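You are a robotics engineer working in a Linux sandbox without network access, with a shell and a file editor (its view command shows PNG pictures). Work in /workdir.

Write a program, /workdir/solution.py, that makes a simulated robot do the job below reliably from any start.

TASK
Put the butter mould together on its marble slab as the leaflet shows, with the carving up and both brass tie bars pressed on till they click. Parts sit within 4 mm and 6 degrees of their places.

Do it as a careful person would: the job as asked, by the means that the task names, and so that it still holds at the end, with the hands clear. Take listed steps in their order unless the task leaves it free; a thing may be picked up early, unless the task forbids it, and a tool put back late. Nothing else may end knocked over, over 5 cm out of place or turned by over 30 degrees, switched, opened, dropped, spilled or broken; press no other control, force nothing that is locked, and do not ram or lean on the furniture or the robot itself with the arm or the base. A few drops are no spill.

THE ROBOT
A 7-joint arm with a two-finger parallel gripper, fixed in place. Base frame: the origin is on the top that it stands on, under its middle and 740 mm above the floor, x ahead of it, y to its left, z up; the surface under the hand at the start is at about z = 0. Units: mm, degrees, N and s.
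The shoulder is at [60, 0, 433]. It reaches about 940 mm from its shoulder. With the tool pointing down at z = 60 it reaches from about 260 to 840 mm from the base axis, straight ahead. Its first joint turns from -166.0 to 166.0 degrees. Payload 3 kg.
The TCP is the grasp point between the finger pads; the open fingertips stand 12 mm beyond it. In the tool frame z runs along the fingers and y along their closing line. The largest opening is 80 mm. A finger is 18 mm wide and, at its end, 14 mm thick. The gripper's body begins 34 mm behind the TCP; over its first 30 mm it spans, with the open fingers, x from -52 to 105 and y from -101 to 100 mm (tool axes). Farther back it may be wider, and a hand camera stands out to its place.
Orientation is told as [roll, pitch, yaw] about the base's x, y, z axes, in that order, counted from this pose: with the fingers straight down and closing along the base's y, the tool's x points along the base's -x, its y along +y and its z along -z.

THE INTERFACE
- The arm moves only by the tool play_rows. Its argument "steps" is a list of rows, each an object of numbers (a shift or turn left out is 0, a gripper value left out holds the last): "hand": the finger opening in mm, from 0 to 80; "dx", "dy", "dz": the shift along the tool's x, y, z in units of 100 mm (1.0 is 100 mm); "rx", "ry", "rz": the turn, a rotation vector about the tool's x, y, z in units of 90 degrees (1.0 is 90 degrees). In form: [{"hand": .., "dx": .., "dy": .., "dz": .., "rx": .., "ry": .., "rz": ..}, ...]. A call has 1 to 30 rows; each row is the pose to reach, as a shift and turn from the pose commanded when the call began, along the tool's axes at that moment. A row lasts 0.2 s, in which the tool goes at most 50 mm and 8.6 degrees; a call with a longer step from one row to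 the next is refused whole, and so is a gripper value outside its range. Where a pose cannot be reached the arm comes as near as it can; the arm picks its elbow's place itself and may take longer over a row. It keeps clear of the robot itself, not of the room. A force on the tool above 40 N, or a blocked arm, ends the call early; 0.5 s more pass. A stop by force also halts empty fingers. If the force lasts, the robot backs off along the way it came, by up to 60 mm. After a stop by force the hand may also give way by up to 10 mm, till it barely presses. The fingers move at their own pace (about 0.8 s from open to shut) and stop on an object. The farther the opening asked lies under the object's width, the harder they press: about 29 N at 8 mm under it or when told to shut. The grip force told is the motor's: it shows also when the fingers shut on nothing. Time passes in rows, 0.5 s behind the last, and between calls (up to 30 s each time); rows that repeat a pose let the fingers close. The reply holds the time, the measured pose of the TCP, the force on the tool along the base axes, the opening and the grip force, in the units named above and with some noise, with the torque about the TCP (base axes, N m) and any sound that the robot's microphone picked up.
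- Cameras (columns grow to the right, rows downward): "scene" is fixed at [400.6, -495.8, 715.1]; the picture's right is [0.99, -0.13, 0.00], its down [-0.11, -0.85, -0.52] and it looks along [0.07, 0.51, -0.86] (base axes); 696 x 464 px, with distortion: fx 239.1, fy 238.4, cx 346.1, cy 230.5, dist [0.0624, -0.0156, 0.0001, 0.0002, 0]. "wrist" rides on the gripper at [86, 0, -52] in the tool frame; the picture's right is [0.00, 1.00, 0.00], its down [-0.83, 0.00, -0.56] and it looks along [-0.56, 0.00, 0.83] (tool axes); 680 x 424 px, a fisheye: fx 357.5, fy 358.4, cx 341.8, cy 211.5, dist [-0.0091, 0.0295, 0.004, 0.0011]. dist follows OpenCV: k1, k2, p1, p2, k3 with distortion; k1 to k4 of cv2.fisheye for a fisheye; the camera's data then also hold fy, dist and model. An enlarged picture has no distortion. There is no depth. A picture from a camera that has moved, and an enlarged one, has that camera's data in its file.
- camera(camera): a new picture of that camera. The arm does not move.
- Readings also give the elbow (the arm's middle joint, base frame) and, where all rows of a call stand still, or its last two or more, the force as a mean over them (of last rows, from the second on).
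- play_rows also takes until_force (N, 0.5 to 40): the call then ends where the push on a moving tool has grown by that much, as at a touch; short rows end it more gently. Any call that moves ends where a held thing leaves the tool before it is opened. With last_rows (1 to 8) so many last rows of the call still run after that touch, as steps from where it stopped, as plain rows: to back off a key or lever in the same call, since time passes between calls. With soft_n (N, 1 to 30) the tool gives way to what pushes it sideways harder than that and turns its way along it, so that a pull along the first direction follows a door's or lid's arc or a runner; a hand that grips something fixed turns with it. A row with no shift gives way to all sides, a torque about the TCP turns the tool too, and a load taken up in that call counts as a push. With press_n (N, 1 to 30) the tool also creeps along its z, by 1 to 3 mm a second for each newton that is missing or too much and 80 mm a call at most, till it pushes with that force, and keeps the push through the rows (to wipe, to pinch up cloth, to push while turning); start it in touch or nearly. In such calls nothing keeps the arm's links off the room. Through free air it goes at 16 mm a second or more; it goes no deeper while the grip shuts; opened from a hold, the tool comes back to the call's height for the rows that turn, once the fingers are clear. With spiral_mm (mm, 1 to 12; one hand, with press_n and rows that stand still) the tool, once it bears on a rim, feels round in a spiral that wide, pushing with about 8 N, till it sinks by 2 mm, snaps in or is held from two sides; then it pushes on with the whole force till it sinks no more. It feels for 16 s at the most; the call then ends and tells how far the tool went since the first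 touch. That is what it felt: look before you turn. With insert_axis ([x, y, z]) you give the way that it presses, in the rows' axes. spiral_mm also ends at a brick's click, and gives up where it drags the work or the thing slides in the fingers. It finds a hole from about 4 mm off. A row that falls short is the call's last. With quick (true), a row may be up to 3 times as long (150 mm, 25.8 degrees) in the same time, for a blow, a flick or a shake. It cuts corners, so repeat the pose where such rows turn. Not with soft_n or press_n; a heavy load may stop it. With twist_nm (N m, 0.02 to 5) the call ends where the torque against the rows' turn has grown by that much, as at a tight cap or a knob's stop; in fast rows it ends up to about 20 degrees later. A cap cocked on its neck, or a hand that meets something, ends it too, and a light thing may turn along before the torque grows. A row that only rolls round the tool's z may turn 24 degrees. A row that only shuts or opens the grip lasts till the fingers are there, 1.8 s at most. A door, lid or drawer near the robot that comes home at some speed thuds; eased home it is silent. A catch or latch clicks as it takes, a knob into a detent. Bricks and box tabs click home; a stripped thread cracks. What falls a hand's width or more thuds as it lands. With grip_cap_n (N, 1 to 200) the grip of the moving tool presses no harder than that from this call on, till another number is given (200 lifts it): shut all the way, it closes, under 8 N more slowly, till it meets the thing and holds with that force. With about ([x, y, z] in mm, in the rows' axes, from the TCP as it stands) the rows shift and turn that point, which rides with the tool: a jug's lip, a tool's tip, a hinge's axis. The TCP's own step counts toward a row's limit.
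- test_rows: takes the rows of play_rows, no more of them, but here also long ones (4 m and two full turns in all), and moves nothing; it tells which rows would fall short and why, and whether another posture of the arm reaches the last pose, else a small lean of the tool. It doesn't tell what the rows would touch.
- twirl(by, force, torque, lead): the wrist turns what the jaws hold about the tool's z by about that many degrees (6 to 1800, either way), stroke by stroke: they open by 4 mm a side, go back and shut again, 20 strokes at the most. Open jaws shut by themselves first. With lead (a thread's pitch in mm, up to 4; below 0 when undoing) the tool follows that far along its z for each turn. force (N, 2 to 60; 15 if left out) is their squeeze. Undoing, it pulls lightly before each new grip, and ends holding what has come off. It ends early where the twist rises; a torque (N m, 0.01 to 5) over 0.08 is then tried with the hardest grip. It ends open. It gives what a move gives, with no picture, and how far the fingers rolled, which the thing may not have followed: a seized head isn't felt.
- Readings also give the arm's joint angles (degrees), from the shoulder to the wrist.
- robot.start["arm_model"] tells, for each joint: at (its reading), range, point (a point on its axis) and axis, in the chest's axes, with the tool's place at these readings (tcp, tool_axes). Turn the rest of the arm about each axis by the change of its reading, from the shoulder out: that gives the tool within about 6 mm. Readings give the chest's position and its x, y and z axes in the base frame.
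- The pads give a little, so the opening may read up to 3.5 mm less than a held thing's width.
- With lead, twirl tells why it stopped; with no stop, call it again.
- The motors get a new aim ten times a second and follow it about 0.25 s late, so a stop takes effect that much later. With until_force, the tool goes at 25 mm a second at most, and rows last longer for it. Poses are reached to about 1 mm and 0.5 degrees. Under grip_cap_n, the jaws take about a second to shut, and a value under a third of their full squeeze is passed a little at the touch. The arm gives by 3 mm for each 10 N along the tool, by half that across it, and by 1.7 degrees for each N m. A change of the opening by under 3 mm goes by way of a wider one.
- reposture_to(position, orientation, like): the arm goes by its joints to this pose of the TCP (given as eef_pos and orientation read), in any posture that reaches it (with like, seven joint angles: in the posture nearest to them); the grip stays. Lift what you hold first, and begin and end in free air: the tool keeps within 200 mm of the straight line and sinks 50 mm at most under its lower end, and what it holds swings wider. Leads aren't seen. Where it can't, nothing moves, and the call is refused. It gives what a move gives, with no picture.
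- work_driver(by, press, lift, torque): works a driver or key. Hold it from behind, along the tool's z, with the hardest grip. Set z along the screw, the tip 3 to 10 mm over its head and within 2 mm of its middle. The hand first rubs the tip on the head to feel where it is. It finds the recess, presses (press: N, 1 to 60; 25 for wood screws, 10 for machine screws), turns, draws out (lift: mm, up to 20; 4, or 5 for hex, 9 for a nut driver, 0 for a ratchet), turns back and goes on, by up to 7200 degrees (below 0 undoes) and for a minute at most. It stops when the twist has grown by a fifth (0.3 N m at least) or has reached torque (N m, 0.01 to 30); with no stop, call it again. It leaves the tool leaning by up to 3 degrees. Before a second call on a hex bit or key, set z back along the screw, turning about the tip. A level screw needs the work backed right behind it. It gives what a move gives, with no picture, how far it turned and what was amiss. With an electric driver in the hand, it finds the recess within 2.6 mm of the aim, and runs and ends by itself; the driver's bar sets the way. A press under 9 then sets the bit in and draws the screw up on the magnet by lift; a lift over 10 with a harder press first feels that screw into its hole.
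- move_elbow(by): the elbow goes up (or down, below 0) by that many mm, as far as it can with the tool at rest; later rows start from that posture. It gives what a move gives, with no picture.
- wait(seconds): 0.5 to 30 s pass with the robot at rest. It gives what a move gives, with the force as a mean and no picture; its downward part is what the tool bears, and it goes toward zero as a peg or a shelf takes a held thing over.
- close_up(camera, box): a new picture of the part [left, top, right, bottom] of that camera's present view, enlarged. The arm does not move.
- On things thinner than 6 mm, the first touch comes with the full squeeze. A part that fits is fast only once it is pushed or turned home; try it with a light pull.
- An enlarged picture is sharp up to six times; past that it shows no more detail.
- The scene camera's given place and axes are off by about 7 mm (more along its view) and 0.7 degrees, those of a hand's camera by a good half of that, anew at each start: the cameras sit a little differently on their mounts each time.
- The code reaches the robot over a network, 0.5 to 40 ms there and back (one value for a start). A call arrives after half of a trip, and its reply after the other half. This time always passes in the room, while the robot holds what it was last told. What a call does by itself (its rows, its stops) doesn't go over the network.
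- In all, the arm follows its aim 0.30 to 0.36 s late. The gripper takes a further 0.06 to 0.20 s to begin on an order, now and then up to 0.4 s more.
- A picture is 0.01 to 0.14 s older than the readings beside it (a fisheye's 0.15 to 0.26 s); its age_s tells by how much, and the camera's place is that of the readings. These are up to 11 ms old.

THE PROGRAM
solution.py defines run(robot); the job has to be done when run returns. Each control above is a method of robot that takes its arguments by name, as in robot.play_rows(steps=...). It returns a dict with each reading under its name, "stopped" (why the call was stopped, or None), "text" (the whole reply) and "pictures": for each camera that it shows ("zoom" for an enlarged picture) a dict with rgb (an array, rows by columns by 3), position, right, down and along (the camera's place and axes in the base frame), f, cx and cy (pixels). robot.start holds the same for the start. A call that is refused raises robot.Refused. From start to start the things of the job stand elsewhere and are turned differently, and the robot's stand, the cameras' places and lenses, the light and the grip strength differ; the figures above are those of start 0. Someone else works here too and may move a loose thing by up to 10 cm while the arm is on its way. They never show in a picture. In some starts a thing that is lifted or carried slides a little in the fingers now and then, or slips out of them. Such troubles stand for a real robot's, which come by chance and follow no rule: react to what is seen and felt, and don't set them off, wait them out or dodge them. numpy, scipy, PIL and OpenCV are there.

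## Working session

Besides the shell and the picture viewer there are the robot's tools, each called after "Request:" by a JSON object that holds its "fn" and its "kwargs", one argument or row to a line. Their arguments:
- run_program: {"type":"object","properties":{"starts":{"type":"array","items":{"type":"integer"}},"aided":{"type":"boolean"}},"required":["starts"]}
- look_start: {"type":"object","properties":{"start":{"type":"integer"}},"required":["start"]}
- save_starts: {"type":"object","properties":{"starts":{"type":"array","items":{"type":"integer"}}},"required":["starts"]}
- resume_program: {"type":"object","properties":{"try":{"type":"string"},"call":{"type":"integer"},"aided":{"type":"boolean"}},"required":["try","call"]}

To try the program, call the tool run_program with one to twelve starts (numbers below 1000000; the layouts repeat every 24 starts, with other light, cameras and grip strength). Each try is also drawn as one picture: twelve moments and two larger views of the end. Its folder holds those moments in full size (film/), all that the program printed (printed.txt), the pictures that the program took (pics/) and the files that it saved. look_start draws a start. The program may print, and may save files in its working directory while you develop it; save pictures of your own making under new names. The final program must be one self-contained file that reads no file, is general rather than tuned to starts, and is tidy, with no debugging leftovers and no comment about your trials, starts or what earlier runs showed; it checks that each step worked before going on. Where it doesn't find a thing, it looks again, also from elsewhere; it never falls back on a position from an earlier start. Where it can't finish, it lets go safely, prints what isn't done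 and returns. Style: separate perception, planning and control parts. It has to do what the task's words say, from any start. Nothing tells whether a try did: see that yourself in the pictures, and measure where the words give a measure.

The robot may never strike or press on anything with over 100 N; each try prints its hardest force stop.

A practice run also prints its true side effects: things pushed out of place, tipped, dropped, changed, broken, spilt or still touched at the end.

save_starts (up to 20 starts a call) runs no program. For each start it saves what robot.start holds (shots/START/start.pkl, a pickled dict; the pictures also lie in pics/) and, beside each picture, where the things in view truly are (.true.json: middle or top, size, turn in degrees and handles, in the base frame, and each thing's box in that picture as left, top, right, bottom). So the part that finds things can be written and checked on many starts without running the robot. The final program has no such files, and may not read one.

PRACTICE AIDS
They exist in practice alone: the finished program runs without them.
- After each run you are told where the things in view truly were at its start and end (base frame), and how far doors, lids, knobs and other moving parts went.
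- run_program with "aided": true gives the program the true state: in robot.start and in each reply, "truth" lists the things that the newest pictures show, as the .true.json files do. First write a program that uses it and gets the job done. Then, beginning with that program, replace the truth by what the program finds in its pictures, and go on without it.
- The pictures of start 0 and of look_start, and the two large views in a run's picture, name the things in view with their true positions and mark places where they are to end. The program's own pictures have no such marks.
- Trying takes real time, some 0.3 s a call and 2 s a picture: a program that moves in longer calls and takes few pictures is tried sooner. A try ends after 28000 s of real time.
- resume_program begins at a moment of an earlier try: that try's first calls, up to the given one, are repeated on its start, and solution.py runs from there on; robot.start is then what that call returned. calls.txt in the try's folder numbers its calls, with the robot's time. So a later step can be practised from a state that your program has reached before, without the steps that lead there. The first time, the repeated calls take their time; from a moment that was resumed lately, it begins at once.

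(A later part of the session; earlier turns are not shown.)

```bash
cd /workdir && cat src/c_vision.py
```

```text
# ======================================================================================
# Perception: pictures, colours and edge matching
# ======================================================================================


class Lens:
    """What is learnt about one camera during the job: its mounting error and its colour cast."""

    def __init__(self):
        self.mount = np.zeros(6)
        self.table = np.log([84.0, 96.0, 82.0])

    def learn_table(self, views):
        logs = np.log(np.concatenate([view.rgb[::4, ::4].reshape(-1, 3) for view in views]) + 4)
        green = (logs[:, 0] < logs[:, 1] - 0.04) & (logs[:, 2] < logs[:, 1] + 0.02)
        if green.any():
            level = np.median(logs[green, 1])
            self.table = level + np.median(logs[green] - logs[green, 1:2], axis=0)


class View:
    """One picture with its camera."""

    def __init__(self, picture, lens, covers=()):
        self.lens = lens
        self.covers = list(covers)
        self.rgb = cv2.GaussianBlur(np.asarray(picture["rgb"], np.float32), (0, 0), 0.7)
        self.height, self.width = self.rgb.shape[:2]
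        self.focal = np.array([picture["f"], picture.get("fy", picture["f"])], float)
        self.centre = np.array([picture["cx"], picture["cy"]], float)
        self.fisheye = np.array(picture["dist"], float) if picture.get("model") == "fisheye" else None
        left, _, right = np.linalg.svd(np.column_stack([picture["right"], picture["down"], picture["along"]]))
        self.given = shift(*picture["position"])
        self.given[:3, :3] = left @ right

    def behind(self, blocks):
        """The same view with more things in the way."""
        view = copy.copy(self)
        view.covers = self.covers + list(blocks)
        return view

    def pose(self, mount=None):
        return self.given @ nudge(self.lens.mount if mount is None else mount)

    def eye(self):
        return self.pose()[:3, 3]

    def project(self, points, mount=None):
        local = transform(inverse(self.pose(mount)), points)
        depth = np.maximum(local[..., 2:], 1e-3)
        if self.fisheye is None:
            return self.centre + self.focal * local[..., :2] / depth
        radius = np.maximum(np.linalg.norm(local[..., :2], axis=-1, keepdims=True), 1e-6)
        angle = np.arctan2(radius, depth)
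        bent = angle * (1 + sum(k * angle ** (2 * i + 2) for i, k in enumerate(self.fisheye)))
        return self.centre + self.focal * local[..., :2] * bent / radius

    def contains(self, pixels, border=2.0):
        return ((pixels >= border) & (pixels <= np.array([self.width, self.height]) - 1 - border)).all(axis=-1)

    def sees(self, points, blocks=(), margin=1.0):
        seen = self.contains(self.project(points))
        eye = self.eye()
        for block in itertools.chain(self.covers, blocks):
            seen &= ~block.hides(eye, points, margin)
        return seen

    def colours(self, pixels):
        """The colours at a two-dimensional array of pixel places."""
        return cv2.remap(self.rgb, pixels.astype(np.float32), None, cv2.INTER_LINEAR, borderMode=cv2.BORDER_REPLICATE)


def ramp(value, low, high):
    return np.clip((value - low) / (high - low), 0, 1)


def likeness(material, colours, lens):
    """How much (0 to 1) the colours look like a material, judged against the green of the table."""
    red, light, blue = np.moveaxis(np.log(colours + 4) - lens.table.astype(np.float32), -1, 0)
    red, blue = red - light, blue - light
    glare = ramp(np.maximum(colours[..., 0], colours[..., 1]), 235, 250)
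    if material == "table":
        return ramp(red, 0.11, 0.06) * ramp(blue, -0.2, -0.12) * (1 - glare)
    if material == "marble":
        return ramp(red, 0.04, 0.1) * ramp(red, 0.28, 0.22) * ramp(blue, 0.0, 0.06)
    if material == "paper":
        return ramp(red, 0.07, 0.11) * ramp(red, 0.28, 0.22) * ramp(blue, -0.08, -0.02) * ramp(light, -0.1, 0.2)
    if material == "brass":
        return ramp(red, 0.0, 0.1) * ramp(blue, -0.16, -0.26)
    if material == "dark wood":
        return ramp(red, 0.18, 0.26) * ramp(red + 2 * blue, 0.05, 0.35) * ramp(light, 0.25, -0.05)
    wood = np.maximum(ramp(red, 0.18, 0.26), glare * ramp(blue, 0.12, 0.05)) * ramp(blue, -0.3, -0.2)
    return wood * ramp(light, -0.1, 0.2) if material == "light wood" else wood


class EdgeProbe:
    """How strongly a picture changes along a line across each visible edge point of a part."""

    STEP = 0.5

    def __init__(self, view, shape, pose, reach, blocks=()):
        self.view = view
        eye = transform(inverse(pose), view.eye())
        lines = [self._edges(shape, eye, view.focal[0]), self._rods(shape, eye)]
        lines += [self._knob(*shape.knob, eye)] if shape.knob else []
        points, along, across, outline = (np.concatenate(part) for part in zip(*lines))
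        keep = view.sees(transform(pose, points), blocks)
        self.points, self.outline = points[keep], outline[keep]
        self.count = len(self.points)
        if not self.count:
            return

        self.pixels = view.project(transform(pose, self.points))
        tangent = unit(view.project(transform(pose, self.points + along[keep])) - self.pixels)
        outward = view.project(transform(pose, self.points + across[keep])) - self.pixels
        self.normals = tangent[:, ::-1] * (-1, 1)
        self.scale = (self.normals * outward).sum(axis=1)
        self.normals *= np.sign(self.scale)[:, None]
        self.scale = np.abs(self.scale)
        self._measure(shape.material, tangent, reach)

    @staticmethod
    def _edges(shape, eye, focal):
        """The edges that face the eye: points, directions, outward directions, and which are on the outline."""
        points, along, face, other = np.moveaxis(shape.edges, 1, 0)
        sight = unit(eye - points)
        facing = np.stack([(face * sight).sum(axis=1), (other * sight).sum(axis=1)])
        outline, drawn = facing.min(axis=0) <= 0, (face == other).all(axis=1)
        across = unit(np.cross(along, sight))
        across *= np.sign((across * (face + other)).sum(axis=1, keepdims=True) + 1e-9)
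        keep = (facing.max(axis=0) > 0) & (np.abs((along * sight).sum(axis=1)) < 0.95)
        keep &= ~((facing > 0) & (facing < 0.06)).any(axis=0)
        keep &= ~drawn | (focal * facing[0] > 2.2 * np.linalg.norm(eye - points, axis=1))
        for block in shape.blocks:
            keep &= ~block.hides(eye, points, -0.2)
        rounded = shape.rounding * (np.where(outline[:, None], across, unit(face + other)) - face - other)
        return (points + rounded * ~drawn[:, None])[keep], along[keep], across[keep], outline[keep]

    @staticmethod
    def _rods(shape, eye):
        """The same for both flanks of the rods."""
        rods = shape.rods[np.abs(unit(eye - shape.rods[:, :3])[:, 2]) < 0.97]
        across = unit(np.cross(UP, eye - rods[:, :3]))
        rods, across = np.r_[rods, rods], np.r_[across, -across]
        return rods[:, :3] + rods[:, 3:] * across, np.tile(UP, (len(rods), 1)), across, np.ones(len(rods), bool)

    @staticmethod
    def _knob(height, radius, half_height, eye):
        """The same for the outline of a knob."""
        radii = np.array([radius, radius, half_height])
        sight = (eye - height * UP) / radii
        first = unit(np.cross(sight, (0.6, 0.8, 0)))
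        angles = np.linspace(0, 2 * np.pi, 48, endpoint=False)[:, None]
        ring = np.cos(angles) * first + np.sin(angles) * np.cross(unit(sight), first)
        rim = sight / (sight @ sight) + np.sqrt(1 - 1 / (sight @ sight)) * ring
        return height * UP + rim * radii, unit(np.cross(sight, ring) * radii), unit(rim / radii), np.ones(48, bool)

    def _measure(self, material, tangent, reach):
        """Edge strength (0 to 1) over the offsets, in pixels; the part's colour must lie just inside."""
        self.half = int(np.ceil((reach * self.scale.max() + 4) / self.STEP))
        self.offsets = np.arange(-self.half, self.half + 1) * self.STEP
        line = self.pixels[:, None] + self.offsets[:, None] * self.normals[:, None]
        colours = np.mean([self.view.colours(line + k * (self.scale[:, None] * tangent)[:, None])
                           for k in np.linspace(-0.8, 0.8, 5)], axis=0)
        change = ndimage.gaussian_filter1d(colours, 1.5, axis=1, order=1) / self.STEP
        grey = change.mean(axis=2, keepdims=True)
        self.change = np.linalg.norm(grey + 2.5 * (change - grey), axis=2) / np.sqrt(3)
        contrast = self.change / (20 + np.median(colours.mean(axis=2), axis=1, keepdims=True))
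        inside = np.roll(likeness(material, colours, self.view.lens), 5, axis=1)
        self.strength = contrast ** 2 / (contrast ** 2 + 0.02 ** 2) * (0.25 + 0.75 * inside)
        self.strength *= self.view.contains(line)
        self.peaks = (self.change >= np.roll(self.change, 1, axis=1)) & (self.change > np.roll(self.change, -1, axis=1))
        self.peaks[:, :2] = self.peaks[:, -2:] = False

    def displacement(self, pose, mount=None):
        """How far, in pixels, each edge point lies along its line when the part has this pose."""
        return ((self.view.project(transform(pose, self.points), mount) - self.pixels) * self.normals).sum(axis=1)

    def votes(self, displacements, slack):
        """Mean edge strength near the given displacements (one row of them for each trial pose)."""
        width = int(2 * slack * np.median(self.scale) / self.STEP) | 1
        ridge = ndimage.maximum_filter1d(self.strength * self.peaks, width, axis=1)
        ridge = ndimage.uniform_filter1d(ridge, width, axis=1)
        index = np.clip(np.rint(displacements / self.STEP).astype(int) + self.half, 0, 2 * self.half)
        return ridge[np.arange(self.count), index]

    def match(self, displacement, tolerance):
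        """The offset and the strength of the best edge near each displacement."""
        spread = np.maximum(tolerance * self.scale, 1.0)[:, None]
        merit = self.peaks * self.strength * np.sqrt(self.change)
        merit = merit * np.exp(-0.5 * ((self.offsets - displacement[:, None]) / spread) ** 2)
        rows, best = np.arange(self.count), np.clip(merit.argmax(axis=1), 1, 2 * self.half - 1)
        before, here, after = (self.change[rows, best + k] for k in (-1, 0, 1))
        fraction = np.clip(0.5 * (before - after) / np.minimum(before - 2 * here + after, -1e-6), -1, 1)
        found = self.offsets[best] + fraction * self.STEP
        near = np.clip(1 - ((found - displacement) / (2 * spread[:, 0])) ** 2, 0, 1) ** 2
        return found, self.strength[rows, best] * self.peaks[rows, best] * near


def slopes(function, size):
    """The value of a function at zero and its derivatives there."""
    value = function(np.zeros(size))
    return value, np.stack([(function(0.01 * step) - value) / 0.01 for step in np.eye(size)], axis=-1)


@dataclass
class Fit:
    pose: np.ndarray
    support: float = 0.0        # share of the visible edge points that found an edge in the pictures
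    count: int = 0              # visible edge points
    doubt: float = np.inf       # how far the part's corners could be off, given the edges that were found


def make_probes(views, shape, pose, reach, blocks):
    members, probes = [(shape, np.eye(4))] + shape.members, []
    for index, (member, seat) in enumerate(members):
        others = [block for other, place in members[:index] + members[index + 1:]
                  for block in moved(other.blocks, pose @ place)]
        for view in views:
            probes.append(EdgeProbe(view, member, pose @ seat, reach, list(blocks) + others))
            probes[-1].points = transform(seat, probes[-1].points)
    return [probe for probe in probes if probe.count]


def search_pose(shape, pose, views, ranges, blocks=()):
    """The pose, within `ranges` (three shifts and three turns of the part), whose edges get the most votes."""
    ranges = np.array(ranges, float)
    lever = np.r_[1, 1, 1, np.full(3, np.radians(shape.size[0] / 2))]
    travel = ranges * lever
    probes = make_probes(views, shape, pose, np.linalg.norm(travel[:3]) + travel[3:].max(), blocks)
    if not probes:
        return pose
    step = max(0.8, (np.prod(2 * travel[travel > 0]) / 6000) ** (1 / np.count_nonzero(travel)))
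    axes = [np.linspace(-r, r, 2 * int(np.ceil(t / step)) + 1) for r, t in zip(ranges, travel)]
    trials = np.stack(np.meshgrid(*axes), axis=-1).reshape(-1, 6).astype(np.float32)
    votes = 0
    for probe in probes:
        _, slope = slopes(lambda twist: probe.displacement(pose @ nudge(twist)), 6)
        votes = votes + probe.votes(trials @ slope.T.astype(np.float32), 0.6 * step).sum(axis=1)
    votes = votes * (1 - 0.03 * np.linalg.norm(trials / np.maximum(ranges, 1e-6), axis=1))
    return pose @ nudge(trials[votes.argmax()].astype(float))


def refine_pose(shape, pose, views, freedom, blocks=()):
    """Pulls the model's edges onto the pictures' edges; `freedom` is the expected error of each coordinate."""
    probes = make_probes(views, shape, pose, 4.0, blocks)
    if not probes:
        return Fit(pose)
    stiffness = np.diag(1 / np.maximum(np.array(freedom, float), 1e-3) ** 2)
    total = np.zeros(6)
    for tolerance in (1.5, 1.0, 0.7, 0.5, 0.4, 0.4):
        normal, pull, weights = stiffness.copy(), -stiffness @ total, []
        for probe in probes:
            value, slope = slopes(lambda twist: probe.displacement(pose @ nudge(twist)), 6)
            found, weight = probe.match(value, tolerance)
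            weights.append(weight)
            weight = weight * np.where(probe.outline, 1.0, 0.5) / (1.0 + (0.7 * probe.scale) ** 2)
            normal += slope.T @ (slope * weight[:, None])
            pull += slope.T @ (weight * (found - value))
        twist = np.linalg.solve(normal, pull)
        pose, total = pose @ nudge(twist), total + twist
    lever = np.r_[1, 1, 1, np.full(3, np.radians(shape.size[0] / 2))]
    doubt = np.sqrt(np.diag(np.linalg.inv(normal))) * lever
    weights = np.concatenate(weights)
    return Fit(pose, float(weights.mean()), len(weights), float(doubt.max()))


def fit_lying(shape, pose, views, reach, blocks=()):
    """Locates a part that rests level at a known height."""
    swing = min(20.0, 0.7 * np.degrees(reach / (shape.size[0] / 2)))
    pose = search_pose(shape, pose, views, (reach, reach, 0, 0, 0, swing), blocks)
    return refine_pose(shape, pose, views, (10, 10, 0, 0, 0, 10), blocks)


def calibrate_mount(lens, slab_pose, views, blocks=()):
    """Finds the camera's mounting error, and the slab's pose, from views of the slab from several sides."""
    stiffness = np.diag(1 / np.array([20, 20, 10, 4, 4, 8, 0.5, 0.5, 0.5]) ** 2)
    planar = [0, 1, 5]

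    def displacement(probe, step):
        twist = np.zeros(6)
        twist[planar] = step[:3]
        return probe.displacement(slab_pose @ nudge(twist), lens.mount + step[3:])

    for tolerance in (2.0, 1.0, 0.6, 0.5, 0.5):
        normal, pull = stiffness.copy(), -stiffness @ np.r_[0, 0, 0, lens.mount]
        weights = []
        for view in views:
            guess = slab_pose
            if tolerance > 0.9:
                guess = search_pose(SLAB, guess, [view], (7 * tolerance, 7 * tolerance, 0, 0, 0, 2), blocks)
                guess = refine_pose(SLAB, guess, [view], (5, 5, 8, 0, 0, 2), blocks).pose
            for probe in make_probes([view], SLAB, guess, 4.0, blocks):
                found, weight = probe.match(np.zeros(probe.count), min(tolerance, 1.0))
                weights.append(weight)
                weight = weight * np.where(probe.outline, 1.0, 0.3) / (1.0 + (0.7 * probe.scale) ** 2)
                value, slope = slopes(lambda step: displacement(probe, step), 9)
                normal += slope.T @ (slope * weight[:, None])
                pull += slope.T @ (weight * (found - value))
        step = np.linalg.solve(normal, pull)
        slab_pose = slab_pose @ flat_pose(step[0], step[1], 0, step[2])
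        lens.mount = lens.mount + step[3:]
    weights = np.concatenate(weights)
    return Fit(slab_pose, float(weights.mean()), len(weights), 0.0)
```

```bash
cd /workdir && cat src/d_scene.py
```

```text
# ======================================================================================
# Perception: finding things and keeping track of them
# ======================================================================================


class Chart:
    """Several pictures merged into level maps of the table, one for each material and height."""

    CELL = 3.0
    COARSE = 4

    def __init__(self, views, centre=(370, 0), reach=(630, 950)):
        self.views = views
        self.corner = np.array(centre[:2], float) - reach
        self.cells = [self.COARSE * int(2 * r / self.CELL / self.COARSE) for r in reach]
        lines = [low + self.CELL * (np.arange(0, n, self.COARSE) + (self.COARSE - 1) / 2)
                 for low, n in zip(self.corner, self.cells)]
        self.coarse = np.stack(np.meshgrid(*lines, [0.0]), axis=-1)[:, :, 0]
        self.lookups, self.masks, self.spaces = {}, {}, {}

    def samples(self, material, height):
        """For each view, the likeness of each cell, and whether the cell is in sight."""
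        if height not in self.lookups:
            points = self.coarse + height * UP
            self.lookups[height] = [[cv2.resize(part.astype(np.float32), self.cells)
                                     for part in (view.project(points), view.sees(points, margin=3))]
                                    for view in self.views]
        if material not in self.masks:
            self.masks[material] = [likeness(material, view.rgb, view.lens) for view in self.views]
        found = [cv2.remap(mask, pixels, None, cv2.INTER_LINEAR)
                 for mask, (pixels, _) in zip(self.masks[material], self.lookups[height])]
        return np.array(found), np.array([seen > 0.99 for _, seen in self.lookups[height]])

    def open_space(self, height):
        """Where some view sees through to the table."""
        if height not in self.spaces:
            found, seen = self.samples("table", height)
            self.spaces[height] = (found * seen).max(axis=0)
        return self.spaces[height]

    def layer(self, material, height):
        found, seen = self.samples(material, height)
        return (found * seen).sum(axis=0) / np.maximum(seen.sum(axis=0), 1) * (1 - self.open_space(height))

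    def patch(self, yaw, radius, xs, ys):
        """A soft mask of a rectangle that is turned by `yaw`."""
        line = np.arange(-radius, radius + 1) * self.CELL
        x, y = np.meshgrid(line, line)
        cos, sin = np.cos(np.radians(yaw)), np.sin(np.radians(yaw))
        mask = 1.0
        for value, (low, high) in ((cos * x + sin * y, xs), (cos * y - sin * x, ys)):
            mask = mask * ramp(np.minimum(value - low, high - value), -self.CELL / 2, self.CELL / 2)
        return mask.astype(np.float32)

    def peaks(self, layer, regions, yaws, allowed=1.0):
        """The poses, best first, at which the weighted means of a layer over some rectangles add up highest."""
        radius = int(max(np.hypot(np.abs(xs).max(), np.abs(ys).max()) for _, xs, ys in regions) / self.CELL) + 1
        best, best_yaw = np.full(layer.shape, -1.0, np.float32), np.zeros(layer.shape)
        size = [fft.next_fast_len(n + 2 * radius, real=True) for n in layer.shape]
        spectrum = fft.rfft2(layer.astype(np.float32), size)
        for yaw in yaws:
            patches = [(weight, self.patch(yaw, radius, xs, ys)) for weight, xs, ys in regions]
            kernel = sum(weight * patch / patch.sum() for weight, patch in patches)
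            score = fft.irfft2(spectrum * fft.rfft2(kernel[::-1, ::-1], size), size)
            score = score[radius:radius + layer.shape[0], radius:radius + layer.shape[1]]
            best_yaw[score > best] = yaw
            best = np.maximum(best, score)
        best = best * allowed
        rows, columns = np.nonzero((best == ndimage.maximum_filter(best, 9)) & (best > 0.15))
        order = np.argsort(-best[rows, columns])[:12]
        return [(float(best[row, column]),
                 flat_pose(*(self.corner + self.CELL * np.array([column, row])), 0, best_yaw[row, column]))
                for row, column in zip(rows[order], columns[order])]

    def footprints(self, layer, length, width):
        """Where a layer shows a free-standing rectangle of this size on the table."""
        x, y = length / 2, width / 2
        regions = [(1.0, (-x, x), (-y, y))]
        regions += [(-0.3, (-x, x), ys) for ys in ((y + 3, y + 12), (-y - 12, -y - 3))]
        regions += [(-0.2, xs, (-y, y)) for xs in ((x + 3, x + 12), (-x - 12, -x - 3))]
        table_near = ndimage.uniform_filter(self.open_space(0), int((length + 120) / self.CELL))
        return self.peaks(layer, regions, np.arange(0, 180, min(6.0, 600 / length)), ramp(table_near, 0.1, 0.25))

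    def candidates(self, shape):
        """Likely poses of a thing that stands on the table or in the board stand, best first."""
        length, width, height = shape.size
        if shape is SIDE:
            layer = self.layer("light wood", height + 2) * (1 - self.open_space(20))
        elif shape is END:
            layer = np.minimum(self.layer("dark wood", height + 2), self.layer("dark wood", 28))
        else:
            material = "light wood" if shape.material == "wood" else shape.material
            layer = self.layer(material, min(height, 14) if shape is not SLAB else 20) * (1 - self.open_space(4))
        return self.footprints(layer, length, width)

    def table(self):
        """A map of the table's top, without a strip along its edges."""
        gaps = ndimage.distance_transform_edt(self.open_space(0) < 0.5) * self.CELL
        return ndimage.distance_transform_edt(ndimage.binary_fill_holes(gaps < 30)) * self.CELL > 60

    def cells_at(self, points):
        """The rows and the columns of some points."""
        places = np.clip(np.rint((points[:, :2] - self.corner) / self.CELL), 0, np.array(self.cells) - 1).astype(int)
        return places[:, 1], places[:, 0]

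    def leaflet(self):
        """The leaflet's pose, from its foot line."""
        layer = (1 - self.open_space(0)) * ramp(ndimage.maximum_filter(self.layer("paper", 0), 5), 0.1, 0.5)
        regions = [(1.0, (-205, 205), (2, 45)), (-0.6, (-205, 205), (-25, -2)),
                   (-0.2, (215, 250), (2, 30)), (-0.2, (-250, -215), (2, 30))]
        table_near = ramp(ndimage.uniform_filter(self.open_space(0), 60), 0.05, 0.15)
        for score, pose in self.peaks(layer, regions, np.arange(0, 360, 3.0), table_near):
            if score > 0.5 and inverse(pose)[1, 3] < 0:
                return pose
        return None


@dataclass(eq=False)
class Thing:
    shape: Shape
    pose: np.ndarray
    seat: np.ndarray = None     # its pose in the slab's frame, once it is built in
    fast: bool = False          # whether it has clicked home

    def blocks(self):
        return moved(self.shape.blocks, self.pose)

    def middle(self):
        return transform(self.pose, self.shape.size[2] / 2 * UP)


def nearest_views(views, point, count):
    seeing = [view for view in views if view.sees(point[None], margin=10)[0]]
    return sorted(seeing, key=lambda view: np.linalg.norm(view.eye() - point))[:count]


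def mean_colours(view, pose, spots, spread):
    """The mean colour round each of some spots on a level face, and whether all of them are in sight."""
    around = np.array([(x, y, 0) for x in (-spread, 0, spread) for y in (-spread, 0, spread)])
    points = transform(pose, np.array(spots, float)[:, None] + around)
    return view.colours(view.project(points)).mean(axis=1), view.sees(points).all()


def groove_evidence(pose, views):
    """Above zero if a side board's grooves are in the +y face of this pose, below zero if in the other."""
    evidence = 0.0
    for view, end in itertools.product(views, (-1, 1)):
        spots = [(end * x, side * 6.5, BOARD_HEIGHT) for side in (1, -1) for x in (GROOVE_X, GROOVE_X - 11)]
        colours, seen = mean_colours(view, pose, spots, 1.0)
        if seen:
            logs = np.log(colours + 4)
            closeness = 200 / np.linalg.norm(view.eye() - transform(pose, spots[0]))
            evidence += closeness ** 2 * (np.linalg.norm(logs[0] - logs[1]) - np.linalg.norm(logs[2] - logs[3]))
    return evidence


def knob_evidence(pose, views):
    """Near 1 if something wooden stands where the press has its knob, near 0 if some view sees past it."""
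    spots = [(x, y, KNOB_HEIGHT + 6) for x, y in rectangle(8, 8)]
    samples = [mean_colours(view, pose, spots, 2.0) + (view.lens,) for view in views]
    return min((likeness("wood", colours, lens).mean() for colours, seen, lens in samples if seen), default=0.5)


def carving_evidence(pose, views):
    """How much darker than the bare wood the two ears of corn of the carving are."""
    spots = [(x, y, PLATE_HEIGHT) for y in (0, -14, 14) for x in (-33, 33)]
    samples = [mean_colours(view, pose, spots, 2.5) for view in views]
    rows = [np.log(colours.mean(axis=1) + 4).reshape(3, 2) for colours, seen in samples if seen]
    return float(np.median([(row[1:].min(axis=0) - row[0]).min() for row in rows])) if rows else 0.0


class Scene:
    """What is known of the things on the table."""

    KIT = {SIDE: 2, END: 2, BAR: 2, PLATE: 1, PRESS: 1}
    SUPPORT = 0.45

    def __init__(self):
        self.slab = self.leaflet = self.stand = self.chart = self.table = None
        self.parts = []
        self.lost = {}          # for each kind of missing part, the place where one was last known

    def things(self):
        return [thing for thing in [self.slab, self.leaflet, self.stand] + self.parts if thing is not None]

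    def obstacles(self, *without):
        return [block for thing in self.things() if thing not in without for block in thing.blocks()]

    def loose(self, shape=None):
        return [part for part in self.parts if part.seat is None and shape in (None, part.shape)]

    def missing(self, shape):
        return self.KIT[shape] - sum(part.shape is shape for part in self.parts)

    def forget(self, part):
        self.parts.remove(part)
        self.lost[part.shape] = part.middle() * (1, 1, 0) + 10 * UP

    def is_free(self, seat, shape):
        return not any(part.shape is shape and part.seat is not None and np.allclose(part.seat[:3, 3], seat[:3, 3])
                       for part in self.parts)

    def is_table(self, shape, pose):
        """Whether a part would lie well inside the table's edges."""
        return self.table is None or self.table[self.chart.cells_at(transform(pose, shape.blocks[0].corners()))].all()

    def set_slab(self, pose):
        self.slab = self.slab or Thing(SLAB, pose)
        self.slab.pose = pose
        for part in self.parts:
            if part.seat is not None:
                part.pose = pose @ part.seat

    def find_room(self, views):
        """Finds the table's top and the leaflet in views of the whole table."""
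        self.chart = Chart(views)
        self.table = self.chart.table()
        pose = self.chart.leaflet()
        if pose is not None:
            self.leaflet = Thing(LEAFLET, pose)

    def find_slab(self, views):
        """Tells whether the slab was found."""
        for _, pose in Chart(self.screened(views)).candidates(SLAB)[:3]:
            fit = fit_lying(SLAB, pose, nearest_views(views, pose[:3, 3] + SLAB_TOP * UP, 1), 15)
            if fit.support > 0.35:
                if self.slab and np.dot(fit.pose[:3, 0], self.slab.pose[:3, 0]) < 0:
                    fit.pose = fit.pose @ turn(z=180)
                self.set_slab(fit.pose)
                return True
        return False

    def screened(self, views):
        """The views with the leaflet, whose drawings look like parts, blanked out."""
        return [view.behind(self.leaflet.blocks()) for view in views] if self.leaflet else views

    def in_stand(self, pose):
        return self.stand is not None and self.stand.blocks()[0].distance(pose[:3, 3] * (1, 1, 0) + UP) < 0

    def find_parts(self, views, *area):
        """Adds the missing parts that the views show."""
        views = self.screened(views)
        chart = Chart(views, *area)
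        for shape in (SIDE, END, BAR):
            if self.missing(shape):
                self.parts += self.confirm(shape, chart.candidates(shape), views, self.missing(shape))
        lacking = [shape for shape in (PLATE, PRESS) if self.missing(shape)]
        if lacking:
            found = self.confirm(PLATE, chart.candidates(PLATE), views, len(lacking))
            found.sort(key=lambda thing: self.press_evidence(thing.pose, views))
            if len(found) < len(lacking):
                lacking = [PRESS if self.press_evidence(thing.pose, views) > 0.5 else PLATE for thing in found]
            for shape, thing in zip(lacking, found):
                thing.shape = shape
                self.locate(thing, nearest_views(views, thing.middle(), 3), 5)
                self.parts.append(thing)

    @staticmethod
    def press_evidence(pose, views):
        return knob_evidence(pose, views) - 3 * carving_evidence(pose, nearest_views(views, pose[:3, 3], 3))

    def find_stand(self, views):
        chart = Chart(self.screened(views))
        for score, pose in chart.footprints(chart.layer("any wood", 14), *STAND.size[:2])[:1]:
            if score > 0.4:
                self.stand = Thing(STAND, pose)

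    def confirm(self, shape, candidates, views, count):
        """The best candidates whose edges show in the pictures and that keep clear of known things."""
        ranked = []
        for score, pose in candidates[:count + 3]:
            thing = Thing(shape, pose @ shift(z=STAND_FLOOR * self.in_stand(pose)))
            if score > 0.4 * candidates[0][0] and separation(thing.blocks(), self.obstacles(self.stand)) > -6:
                fit = self.fit(thing, nearest_views(views, thing.middle(), 3), 8)
                if fit.support > 0.8 * self.SUPPORT:
                    ranked.append((score + fit.support, Thing(shape, fit.pose)))
        chosen = []
        for _, thing in sorted(ranked, key=lambda entry: -entry[0]):
            if all(separation(thing.blocks(), other.blocks()) > 2 for other in chosen):
                chosen.append(thing)
        return chosen[:count]

    def fit(self, thing, views, reach):
        """Matches a thing, near where it is thought to be, against the views."""
        blocks = self.obstacles(thing, self.stand)
        if self.stand is not None and thing.pose[2, 3] > STAND_FLOOR / 2:
            blocks = blocks + self.stand.blocks()
        fit = fit_lying(thing.shape, thing.pose, views, reach, blocks)
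        if thing.shape is SIDE and groove_evidence(fit.pose, views) < 0:
            fit = fit_lying(SIDE, fit.pose @ turn(z=180), views, 3, blocks)
        return fit

    def locate(self, thing, views, reach):
        """Updates a thing's pose; tells whether it was there."""
        fit = self.fit(thing, views, reach)
        there = fit.support > self.SUPPORT and fit.doubt < 2.5
        if there:
            thing.pose = fit.pose
        return there

    def mould(self, *without):
        """The slab and the parts that are built in, as one shape."""
        built = [part for part in self.parts if part.seat is not None and part not in without]
        return replace(SLAB, members=[(part.shape, part.seat) for part in built])

    def locate_mould(self, views, *without):
        """Updates the slab's pose, as these views see it; tells whether it was there."""
        mould, pose = self.mould(*without), self.slab.pose
        blocks = [block for part in self.loose() + list(without) for block in part.blocks()]
        pose = shift(z=-pose[2, 3]) @ pose
        fits = [refine_pose(mould, search_pose(mould, pose, views, ranges, blocks), views, (5, 5, 1.5, 0, 0, 2), blocks)
                for ranges in ((3, 3, 2, 0, 0, 1), (10, 10, 0, 0, 0, 4))]
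        fit = max(fits, key=lambda fit: fit.support)
        there = fit.support > self.SUPPORT and fit.doubt < 1.5
        if there:
            self.set_slab(fit.pose)
        return there

    def locate_held(self, part, tool, views):
        """Updates the pose of a part that is between the fingers; tells whether it was seen there."""
        held = inverse(tool) @ part.pose
        knob = part.shape is PRESS
        freedom = (2, 2, 2, 3, 3, 4) if knob else (2, 0.3, 1.5, 0.5, 1.5, 1.5)
        near = refine_pose(part.shape, part.pose, views, freedom)
        fits = [near]
        if near.support < 0.75:
            for swing in (0, -10, 10, -20, 20):
                start = tool @ turn(y=swing) @ held
                start = search_pose(part.shape, start, views, (6, 6 * knob, 8, 0, 6, 6 * knob))
                fits.append(refine_pose(part.shape, start, views, freedom))
        fit = max(fits, key=lambda fit: fit.support + 0.08 * (fit is near))
        if fit.support > self.SUPPORT:
            part.pose = fit.pose
        return fit.support > self.SUPPORT

    def seating(self, part, views):
        """How a part that was let go at its seat lies: the fit of its pose."""
        blocks, home = self.obstacles(part), self.slab.pose @ part.seat
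        freedom = (1.5, 1.5, 3, 1, 3, 1.5)
        near = refine_pose(part.shape, home, views, freedom, blocks)
        raised = search_pose(part.shape, shift(z=6) @ home, views, (2, 2, 7, 0, 5, 0), blocks)
        raised = refine_pose(part.shape, raised, views, freedom, blocks)
        return raised if raised.support > near.support + 0.08 else near
```

```bash
cd /workdir && cat src/e_planning.py
```

```text
# ======================================================================================
# Planning: kinematics, clearance, grasps and routes
# ======================================================================================

HOVER = 85.0            # how far before a part the hand stops for its last look
GATE = 6.0              # how far above the entry of its seat a part is lined up
CRUISE = 100.0          # no loose thing on the table stands as high as this
RELEASE = 10.0          # how much wider than a part the fingers open to let it go


class Kinematics:
    LINK_RADIUS = 62.0
    TWIST = np.array([0, 0, 1, 0, 0.6, 0, 0])       # how much each joint counts as a twist of the arm
    JOINT_MARGIN = np.array([4, 3, 4, 30, 4, 4, 6])

    def __init__(self, start):
        model = start["arm_model"]
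        chest = shift(*start["chest position"])
        chest[:3, :3] = np.transpose(start["chest axes"])
        tool = shift(*model["tcp"])
        tool[:3, :3] = np.transpose(model["tool_axes"])
        self.tool = chest @ tool
        self.rest = np.array(model["at"], float)
        self.points = transform(chest, model["point"])
        self.axes = unit(model["axis"]) @ chest[:3, :3].T
        self.low, self.high = np.transpose(model["range"]) + np.array([[1], [-1]]) * self.JOINT_MARGIN
        self.high[3] = model["range"][3][1] - 1
        self.shoulder = self.points[0]
        self.middle_twist = -(self.low[6] + self.high[6]) / 2

    def forward(self, joints):
        """The tool's pose, and a point on and the direction of each joint's axis."""
        chain, points, axes = np.eye(4), [], []
        for point, axis, angle in zip(self.points, self.axes, joints - self.rest):
            points.append(chain[:3, :3] @ point + chain[:3, 3])
            axes.append(chain[:3, :3] @ axis)
            step = turn(*(angle * axis))
            step[:3, 3] = point - step[:3, :3] @ point
            chain = chain @ step
        return chain @ self.tool, np.array(points), np.array(axes)

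    def bearing(self, point):
        return np.degrees(np.arctan2(point[1] - self.shoulder[1], point[0] - self.shoulder[0]))

    def polar(self, pose):
        """Bearing, radius and height of the tool, its twist against the bearing, and its lean."""
        bearing = self.bearing(pose[:3, 3])
        local = turn(z=-bearing) @ shift(*-self.shoulder[:2]) @ pose @ TOOL_DOWN
        twist = np.degrees(np.arctan2(local[1, 0] - local[0, 1], local[0, 0] + local[1, 1]))
        twist = self.middle_twist + wrap(twist - self.middle_twist)
        return np.r_[bearing, local[0, 3], local[2, 3], twist, rotation_vector(turn(z=-twist) @ local)[:2]]

    def cartesian(self, polar):
        bearing, radius, height, twist, *lean = polar
        return shift(*self.shoulder[:2]) @ turn(z=bearing) @ flat_pose(radius, 0, height, twist) @ turn(*lean) @ TOOL_DOWN

    def arc(self, first, second):
        """Poses, one row apart, from one polar place to another."""
        change = np.abs(second - first)
        way = np.linalg.norm([np.radians(change[0]) * max(first[1], second[1]), change[1], change[2]])
        swing = np.linalg.norm([second[0] - first[0] + second[3] - first[3], change[4], change[5]])
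        count = int(np.ceil(max(way / 30, swing / 7, change[3] / 12, change[0] / 5) - 0.02))
        return [self.cartesian(polar) for polar in np.linspace(first, second, count + 1)[1:]]

    def wrist_turn(self, pose):
        """How far the last joint is from the middle of its range at this pose of the tool."""
        return abs(wrap(yaw_of(pose @ TOOL_DOWN) - self.bearing(pose[:3, 3]) - self.middle_twist))

    def may_reach(self, pose):
        """A quick test that rules out poses that are much too far away, or twisted too far."""
        wrist = transform(pose, (0, 0, -207)) - self.shoulder
        along = wrist @ pose[:3, 2]
        return np.hypot(along, np.linalg.norm(wrist - along * pose[:3, 2]) - 88) < 722 and self.wrist_turn(pose) < 160

    def solve(self, pose):
        """Joint angles for a pose, with the elbow and the forearm little twisted; None if it is out of reach."""
        polar = self.polar(pose)
        joints = np.clip([polar[0], 20, 0, 130, 0, 25, -polar[3]], self.low, self.high)
        for iteration in range(30):
            tool, points, axes = self.forward(joints)
            error = np.r_[(pose[:3, 3] - tool[:3, 3]) / 300, cv2.Rodrigues(pose[:3, :3] @ tool[:3, :3].T)[0].ravel()]
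            if iteration > 2 and np.linalg.norm(error) < 1e-3:
                return joints if abs(joints[4]) < 100 else None
            jacobian = np.r_[np.cross(axes, tool[:3, 3] - points).T / 300, axes.T]
            ease = 1 / (1 + 4 * self.TWIST)
            for _ in range(2):
                relax = -ease * 4 * self.TWIST * np.radians(joints) * (iteration < 10)
                step = relax + ease * (jacobian.T @ np.linalg.solve(jacobian * ease @ jacobian.T + 1e-5 * np.eye(6),
                                                                    error - jacobian @ relax))
                ease[((joints <= self.low) & (step < 0)) | ((joints >= self.high) & (step > 0))] = 0
            step *= min(1, 0.3 / max(np.abs(step).max(), 1e-9))
            joints = np.clip(joints + np.degrees(step), self.low, self.high)
        return None

    def link_points(self, joints):
        """Points along the middle of the forearm and the wrist."""
        _, points, axes = self.forward(joints)
        return np.r_[np.linspace(points[3], points[4], 6), [points[6] - 60 * axes[6], points[6] - 110 * axes[6]]]


@dataclass
class Handling:
    """How a kind of part may be held, where it belongs, and from how high its seat is entered.

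    The first height and the first offset are the preferred ones; a positive offset is toward the camera's end.
    """
    width: float
    opening: float
    heights: tuple
    offsets: tuple
    entry: float
    seats: list
    yaws: tuple = (0, 180)
    rolls: tuple = (0,)


def either_way(xs, z, yaw):
    return [flat_pose(x, 0, z, yaw + flip) for x in xs for flip in (0, 180)]


PITCHES = (0, 10, -10, 20, -20, 30, -30, 40, -40)
ROLLS = (0, 4, -4, 8, -8, 12, -12, 16, -16, 20, -20, 24, -24)
HANDLING = {
    PLATE: Handling(58, 76, (15,), (0, 15, -15, 30, -30), 7, either_way([0], SLAB_TOP, 0)),
    SIDE: Handling(18, 36, (38, 48), (12, -12, 30, -30, 42, -42, 74, -74), POST_TOP - SLAB_TOP,
                   [flat_pose(0, -POST_Y, SLAB_TOP, 0), flat_pose(0, POST_Y, SLAB_TOP, 180)], rolls=ROLLS),
    END: Handling(10, 28, (40, 46, 52), (-12, 0, 12), BOARD_HEIGHT,
                  either_way([-GROOVE_X, GROOVE_X], SLAB_TOP, 90), rolls=ROLLS),
    BAR: Handling(16, 36, (15,), (0, 12, -12, 24, -24), POST_TOP - SLAB_TOP - BOARD_HEIGHT,
                  either_way([-POST_X, POST_X], SLAB_TOP + BOARD_HEIGHT, 90)),
    PRESS: Handling(32, 54, (KNOB_HEIGHT,), (0,), BOARD_HEIGHT - PLATE_HEIGHT + BAR.size[2],
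                    either_way([0], SLAB_TOP + PLATE_HEIGHT, 0), yaws=tuple(range(0, 360, 45))),
}


@dataclass
class Grasp:
    """`closing` is the tool's pose in the part's frame as the fingers close, `grip` that once the part hangs."""
    part: Thing
    closing: np.ndarray
    grip: np.ndarray
    opening: float
    awkwardness: float

    def pick(self):
        return self.part.pose @ self.closing

    def hover(self):
        return self.pick() @ shift(z=-HOVER)


@dataclass
class Pull:
    """The shut fingertips press on a flat part, at the pose `touch` in its frame, and draw it along by `step`."""
    part: Thing
    touch: np.ndarray
    step: np.ndarray


def camera_pose(target, distance, yaw, pitch):
    """The tool's pose at which the camera has the target in the part of its picture that the fingers leave free."""
    aim = CAMERA @ turn(x=8) @ shift(z=distance)
    heading = turn(z=yaw) @ turn(y=pitch) @ TOOL_DOWN
    return shift(*target) @ heading @ shift(*-aim[:3, 3])


class Clearance:
    """Tells where the hand, with a given opening and load, can be and go among given obstacles."""

    def __init__(self, kinematics, obstacles, opening, load=()):
        self.kinematics = kinematics
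        self.obstacles = obstacles
        self.fingers = finger_blocks(opening)
        self.load = list(load)

    def fits(self, pose, margin):
        fingers, body, solid = moved(self.fingers, pose), moved(HAND_BODY, pose), self.obstacles + ROBOT_FOOT
        return (separation(body, solid + [TABLE]) > margin + 2 and separation(fingers, [TABLE]) > 1
                and separation(fingers + moved(self.load, pose), solid) > margin)

    def links_clear(self, joints):
        points = self.kinematics.link_points(joints)
        return all(block.distance(points).min() > Kinematics.LINK_RADIUS for block in self.obstacles)

    def posture(self, pose):
        joints = self.kinematics.solve(pose) if self.kinematics.may_reach(pose) else None
        return joints if joints is not None and self.links_clear(joints) else None

    def roomy_posture(self, pose):
        """A posture that leaves room to the robot's own body; None if there is none."""
        joints = self.posture(pose) if separation(moved(HAND_BODY, pose), ROBOT_FOOT) > 35 else None
        return joints if joints is not None and joints[3] < 169 else None

    def can_pass(self, poses, margin):
        return (all(self.kinematics.may_reach(pose) and self.fits(pose, margin) for pose in poses)
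                and all(self.posture(pose) is not None for pose in poses))

    def can_glide(self, corners):
        """Whether the hand can go straight from corner to corner."""
        poses = []
        for start, end in zip(corners, corners[1:]):
            distance, angle = gap(start, end)
            shares = np.linspace(0, 1, int(np.ceil(max(distance / 20, angle / 10))) + 1)[1:]
            poses += [blend(start, end, share) for share in shares]
        return self.can_pass(poses, 0.5)

    def outward(self, pose):
        return unit((pose[:3, 3] - self.kinematics.shoulder) * (1, 1, 0))

    def lowest(self, pose):
        return min(block.corners()[:, 2].min() for block in moved(self.fingers + self.load + HAND_BODY, pose))

    def way_out(self, pose):
        """The corners of a short way from a pose to a roomy one above the things; None if there is none."""
        rise = max(CRUISE - self.lowest(pose), 0)
        if rise < 3 and self.roomy_posture(pose) is not None:
            return [pose]
        moves = itertools.product((0, 25, 50, 80, 110, 150, 200, -40, -90), (0, 40, 90), (0, 40, -40))
        for out, up, swerve in sorted(moves, key=lambda move: np.abs(move).sum()):
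            end = shift(*(out * turn(z=swerve)[:3, :3] @ self.outward(pose) + (rise + up) * UP)) @ pose
            if self.fits(end, 10) and self.roomy_posture(end) is not None:
                ways = ([pose, shift(z=share * rise) @ pose, end] for share in (1.0, 0.6, 0.0))
                way = next(filter(self.can_glide, ways), None)
                if way is not None:
                    return way
        return None

    def route(self, start, end):
        """The poses, one row apart, of the lowest clear way round the shoulder between two roomy poses; else None."""
        first, last = self.kinematics.polar(start), self.kinematics.polar(end)
        for height, radius in itertools.product((0, 150, 200, 260, 340, 420, 500), (None, 440, 340, 540)):
            corners = [first, first.copy(), last.copy(), last]
            for corner in corners[1:3]:
                corner[1:3] = radius or corner[1], max(corner[2], height)
            poses = [pose for leg in zip(corners, corners[1:]) for pose in self.kinematics.arc(*leg)]
            if (all(self.is_airy(pose, start, end) for pose in poses[:-1])
                    and all(self.posture(pose) is not None for pose in poses[:-1])):
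                return poses
        return None

    def is_airy(self, pose, start, end):
        """Whether a pose of a route has room to spare; less will do near the route's ends."""
        travelled = min(np.linalg.norm((pose - other)[:3, 3]) for other in (start, end))
        floor = min(CRUISE - 5, self.lowest(start) + 0.5 * travelled - 5)
        return self.lowest(pose) > floor and self.fits(pose, min(15.0, 0.15 * travelled - 2))

    def viewpoint(self, target, distance, yaws, pitch):
        """A roomy pose that looks at the target about as asked, from one of the headings `yaws`; else None."""
        options = itertools.product(yaws, (0, 25, -25, 50, -50, 90, -90), (0, 15, -15, -30), (1.0, 1.3, 1.7))
        for yaw, swerve, nod, farther in sorted(options, key=lambda o: abs(o[1]) / 2 + abs(o[2]) + 60 * o[3]):
            pose = camera_pose(target, distance * farther, yaw + swerve, pitch + nod)
            if self.lowest(pose) > CRUISE + 15 and self.fits(pose, 25) and self.roomy_posture(pose) is not None:
                return pose
        return None


class Planner:
    """Chooses grasps, seats and places for the parts."""

    def __init__(self, kinematics, scene):
        self.kinematics = kinematics
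        self.scene = scene

    def clearance(self, opening, *without, load=()):
        return Clearance(self.kinematics, self.scene.obstacles(*without), opening, load)

    def grasp_options(self, part):
        """All ways of holding a part, the plainest first."""
        handling, options = HANDLING[part.shape], []
        far = np.linalg.norm((part.pose[:3, 3] - self.kinematics.shoulder)[:2]) > 700
        for height, offset, yaw, pitch, roll in itertools.product(
                handling.heights, handling.offsets, handling.yaws, PITCHES, handling.rolls if far else (0,)):
            rise = 9 * abs(np.sin(np.radians(pitch))) * (height < 2 * FINGERTIP)
            centre = turn(z=yaw) @ shift(-offset, 0, height + rise)
            grip = centre @ turn(y=pitch) @ TOOL_DOWN
            awkwardness = (abs(offset - handling.offsets[0]) / 3 + abs(pitch) + 3 * abs(roll)
                           + height - handling.heights[0] + self.kinematics.wrist_turn(part.pose @ grip) / 60)
            options.append(Grasp(part, centre @ turn(x=roll) @ turn(y=pitch) @ TOOL_DOWN, grip,
                                 handling.opening + 0.4 * abs(roll), awkwardness))
        return sorted(options, key=lambda grasp: grasp.awkwardness)

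    def can_pick(self, grasp, margin=3.0):
        pick = grasp.pick()
        path = [pick, pick @ shift(z=-HOVER / 2), grasp.hover(), shift(z=HOVER) @ pick]
        clearance = self.clearance(grasp.opening, grasp.part)
        return clearance.can_pass(path, margin) and all(clearance.way_out(pose) for pose in path[2:])

    def can_set(self, part, grip, place, entry):
        """Whether a part held so can be lowered to a place, and the hand be drawn away again."""
        path = [shift(z=height) @ place @ grip for height in np.linspace(0, max(entry + GATE, 30), 3)]
        clearance = self.clearance(HANDLING[part.shape].width + RELEASE, part)
        laden = self.clearance(HANDLING[part.shape].width, part, load=moved(part.shape.blocks, inverse(grip)))
        return clearance.can_pass(path, 0.5) and laden.way_out(path[-1]) is not None

    def seat_for(self, part, grip):
        """A free seat that the part can be put into with this grip; None if there is none."""
        handling, slab = HANDLING[part.shape], self.scene.slab.pose
        free = [seat for seat in handling.seats if self.scene.is_free(seat, part.shape)]
        free.sort(key=lambda seat: (round(np.linalg.norm((slab @ seat)[:2, 3])), self.kinematics.wrist_turn(slab @ seat @ grip)))
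        return next((seat for seat in free if self.can_set(part, grip, slab @ seat, handling.entry)), None)

    def grasp_for_seat(self, part, limit=None):
        """The plainest grasp with which the part can also be put in; None if there is none."""
        return next((grasp for grasp in self.grasp_options(part)[:limit]
                     if self.can_pick(grasp) and self.seat_for(part, grasp.grip) is not None), None)

    def any_grasp(self, part):
        return next((grasp for grasp in self.grasp_options(part) if self.can_pick(grasp)), None)

    def touches(self, part, spots):
        """Poses in a part's frame, the most upright first, with the shut fingertips on spots of its top."""
        clearance = self.clearance(0, part)
        options = itertools.product(spots, PITCHES, range(0, 360, 15))
        poses = [(abs(pitch) + np.linalg.norm(spot) / 4,
                  shift(*spot, part.shape.size[2]) @ turn(z=yaw) @ turn(y=pitch) @ TOOL_DOWN
                  @ shift(9 * np.sign(pitch), 0, -FINGERTIP)) for spot, pitch, yaw in options]
        poses.sort(key=lambda entry: entry[0] + self.kinematics.wrist_turn(part.pose @ entry[1]) / 30)
        for _, touch in poses:
            path = [shift(z=height) @ part.pose @ touch for height in (-3, 40)]
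            if clearance.can_pass(path, 2.0) and clearance.way_out(path[-1]):
                yield touch

    def pull(self, part):
        """The shortest pull that frees a flat part that lies too near something; None if there is none."""
        length, width, _ = part.shape.size
        spots = itertools.product(np.array([0, 0.2, -0.2, 0.36, -0.36]) * length, {0, (width - 28) // 20 * 15 * (width > 28), -((width - 28) // 20 * 15 * (width > 28))})
        touches = list(itertools.islice(self.touches(part, list(spots)), 12))
        clearance, start = self.clearance(0, part), part.pose
        for distance, heading in itertools.product((30, 50, 75, 100, 130, 165) if touches else (), range(0, 360, 20)):
            step = shift(*(distance * turn(z=heading)[:3, 0]))
            sweep = [blend(start, step @ start, share) for share in np.linspace(0.2, 1.05, 6)]
            if not (self.scene.is_table(part.shape, step @ start)
                    and min(separation(moved(part.shape.blocks, pose), clearance.obstacles) for pose in sweep) > 8):
                continue
            part.pose = blend(start, step @ start, 0.85)
            freed = self.grasp_for_seat(part, limit=24) is not None
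            part.pose = start
            for touch in touches if freed else ():
                if clearance.can_pass([pose @ touch for pose in sweep] + [shift(z=40) @ step @ start @ touch], 2.0):
                    return Pull(part, touch, step)
        return None

    def way_to_take(self, part):
        """A grasp or a pull that gets a part nearer to being built in; None if there is none."""
        move = self.grasp_for_seat(part) or self.any_grasp(part)
        return self.pull(part) if move is None and part.shape in (PLATE, BAR) else move

    def blocker(self, part):
        """The grasp of a neighbour that has to be put aside before the part can be taken; None if none helps."""
        everything = self.scene.parts
        near = sorted((other for other in self.scene.loose() if other is not part),
                      key=lambda other: np.linalg.norm(other.middle() - part.middle()))[:3]
        for group in (group for size in (1, 2, 3) for group in itertools.combinations(near, size)):
            self.scene.parts = [other for other in everything if other not in group]
            helps = self.way_to_take(part) is not None
            self.scene.parts = everything
            grasp = next(filter(None, map(self.any_grasp, group)), None) if helps else None
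            if grasp is not None:
                return grasp
        return None

    def parking(self, part, grip, away_from=None):
        """A free, roomy place on the table where a held part can be put down; None if there is none."""
        obstacles = self.scene.obstacles(part) + ROBOT_FOOT
        spots = [self.kinematics.shoulder * (1, 1, 0) + radius * turn(z=bearing)[:3, 0]
                 for radius in range(330, 700, 45) for bearing in range(-110, 111, 6)]
        for spot in sorted(spots, key=lambda spot: np.linalg.norm(spot[:2] - part.pose[:2, 3])):
            if away_from is not None and np.linalg.norm(spot - away_from) < 260:
                continue
            for swing in (0, 45, -45, 90):
                place = flat_pose(*spot, yaw_of(part.pose) + swing)
                if (self.scene.is_table(part.shape, place) and separation(moved(part.shape.blocks, place), obstacles) > 45
                        and self.can_set(part, grip, place, HOVER)):
                    return place
        return None

    def survey_poses(self, twist):
        """Two arcs of high views over the whole table; a different `twist` looks from elsewhere."""
        arcs = ((380, 32, (-75, -25, 25, 75)), (470, 8, (88, 53, 18, -18, -53, -88)))
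        for radius, pitch, bearings in arcs:
            for bearing in np.array(bearings) + twist:
                eye = self.kinematics.shoulder * (1, 1, 0) + radius * turn(z=bearing)[:3, 0] + 500 * UP
                yield shift(*eye) @ turn(z=bearing + 2 * twist) @ turn(y=pitch) @ TOOL_DOWN @ shift(*-CAMERA[:3, 3])
```

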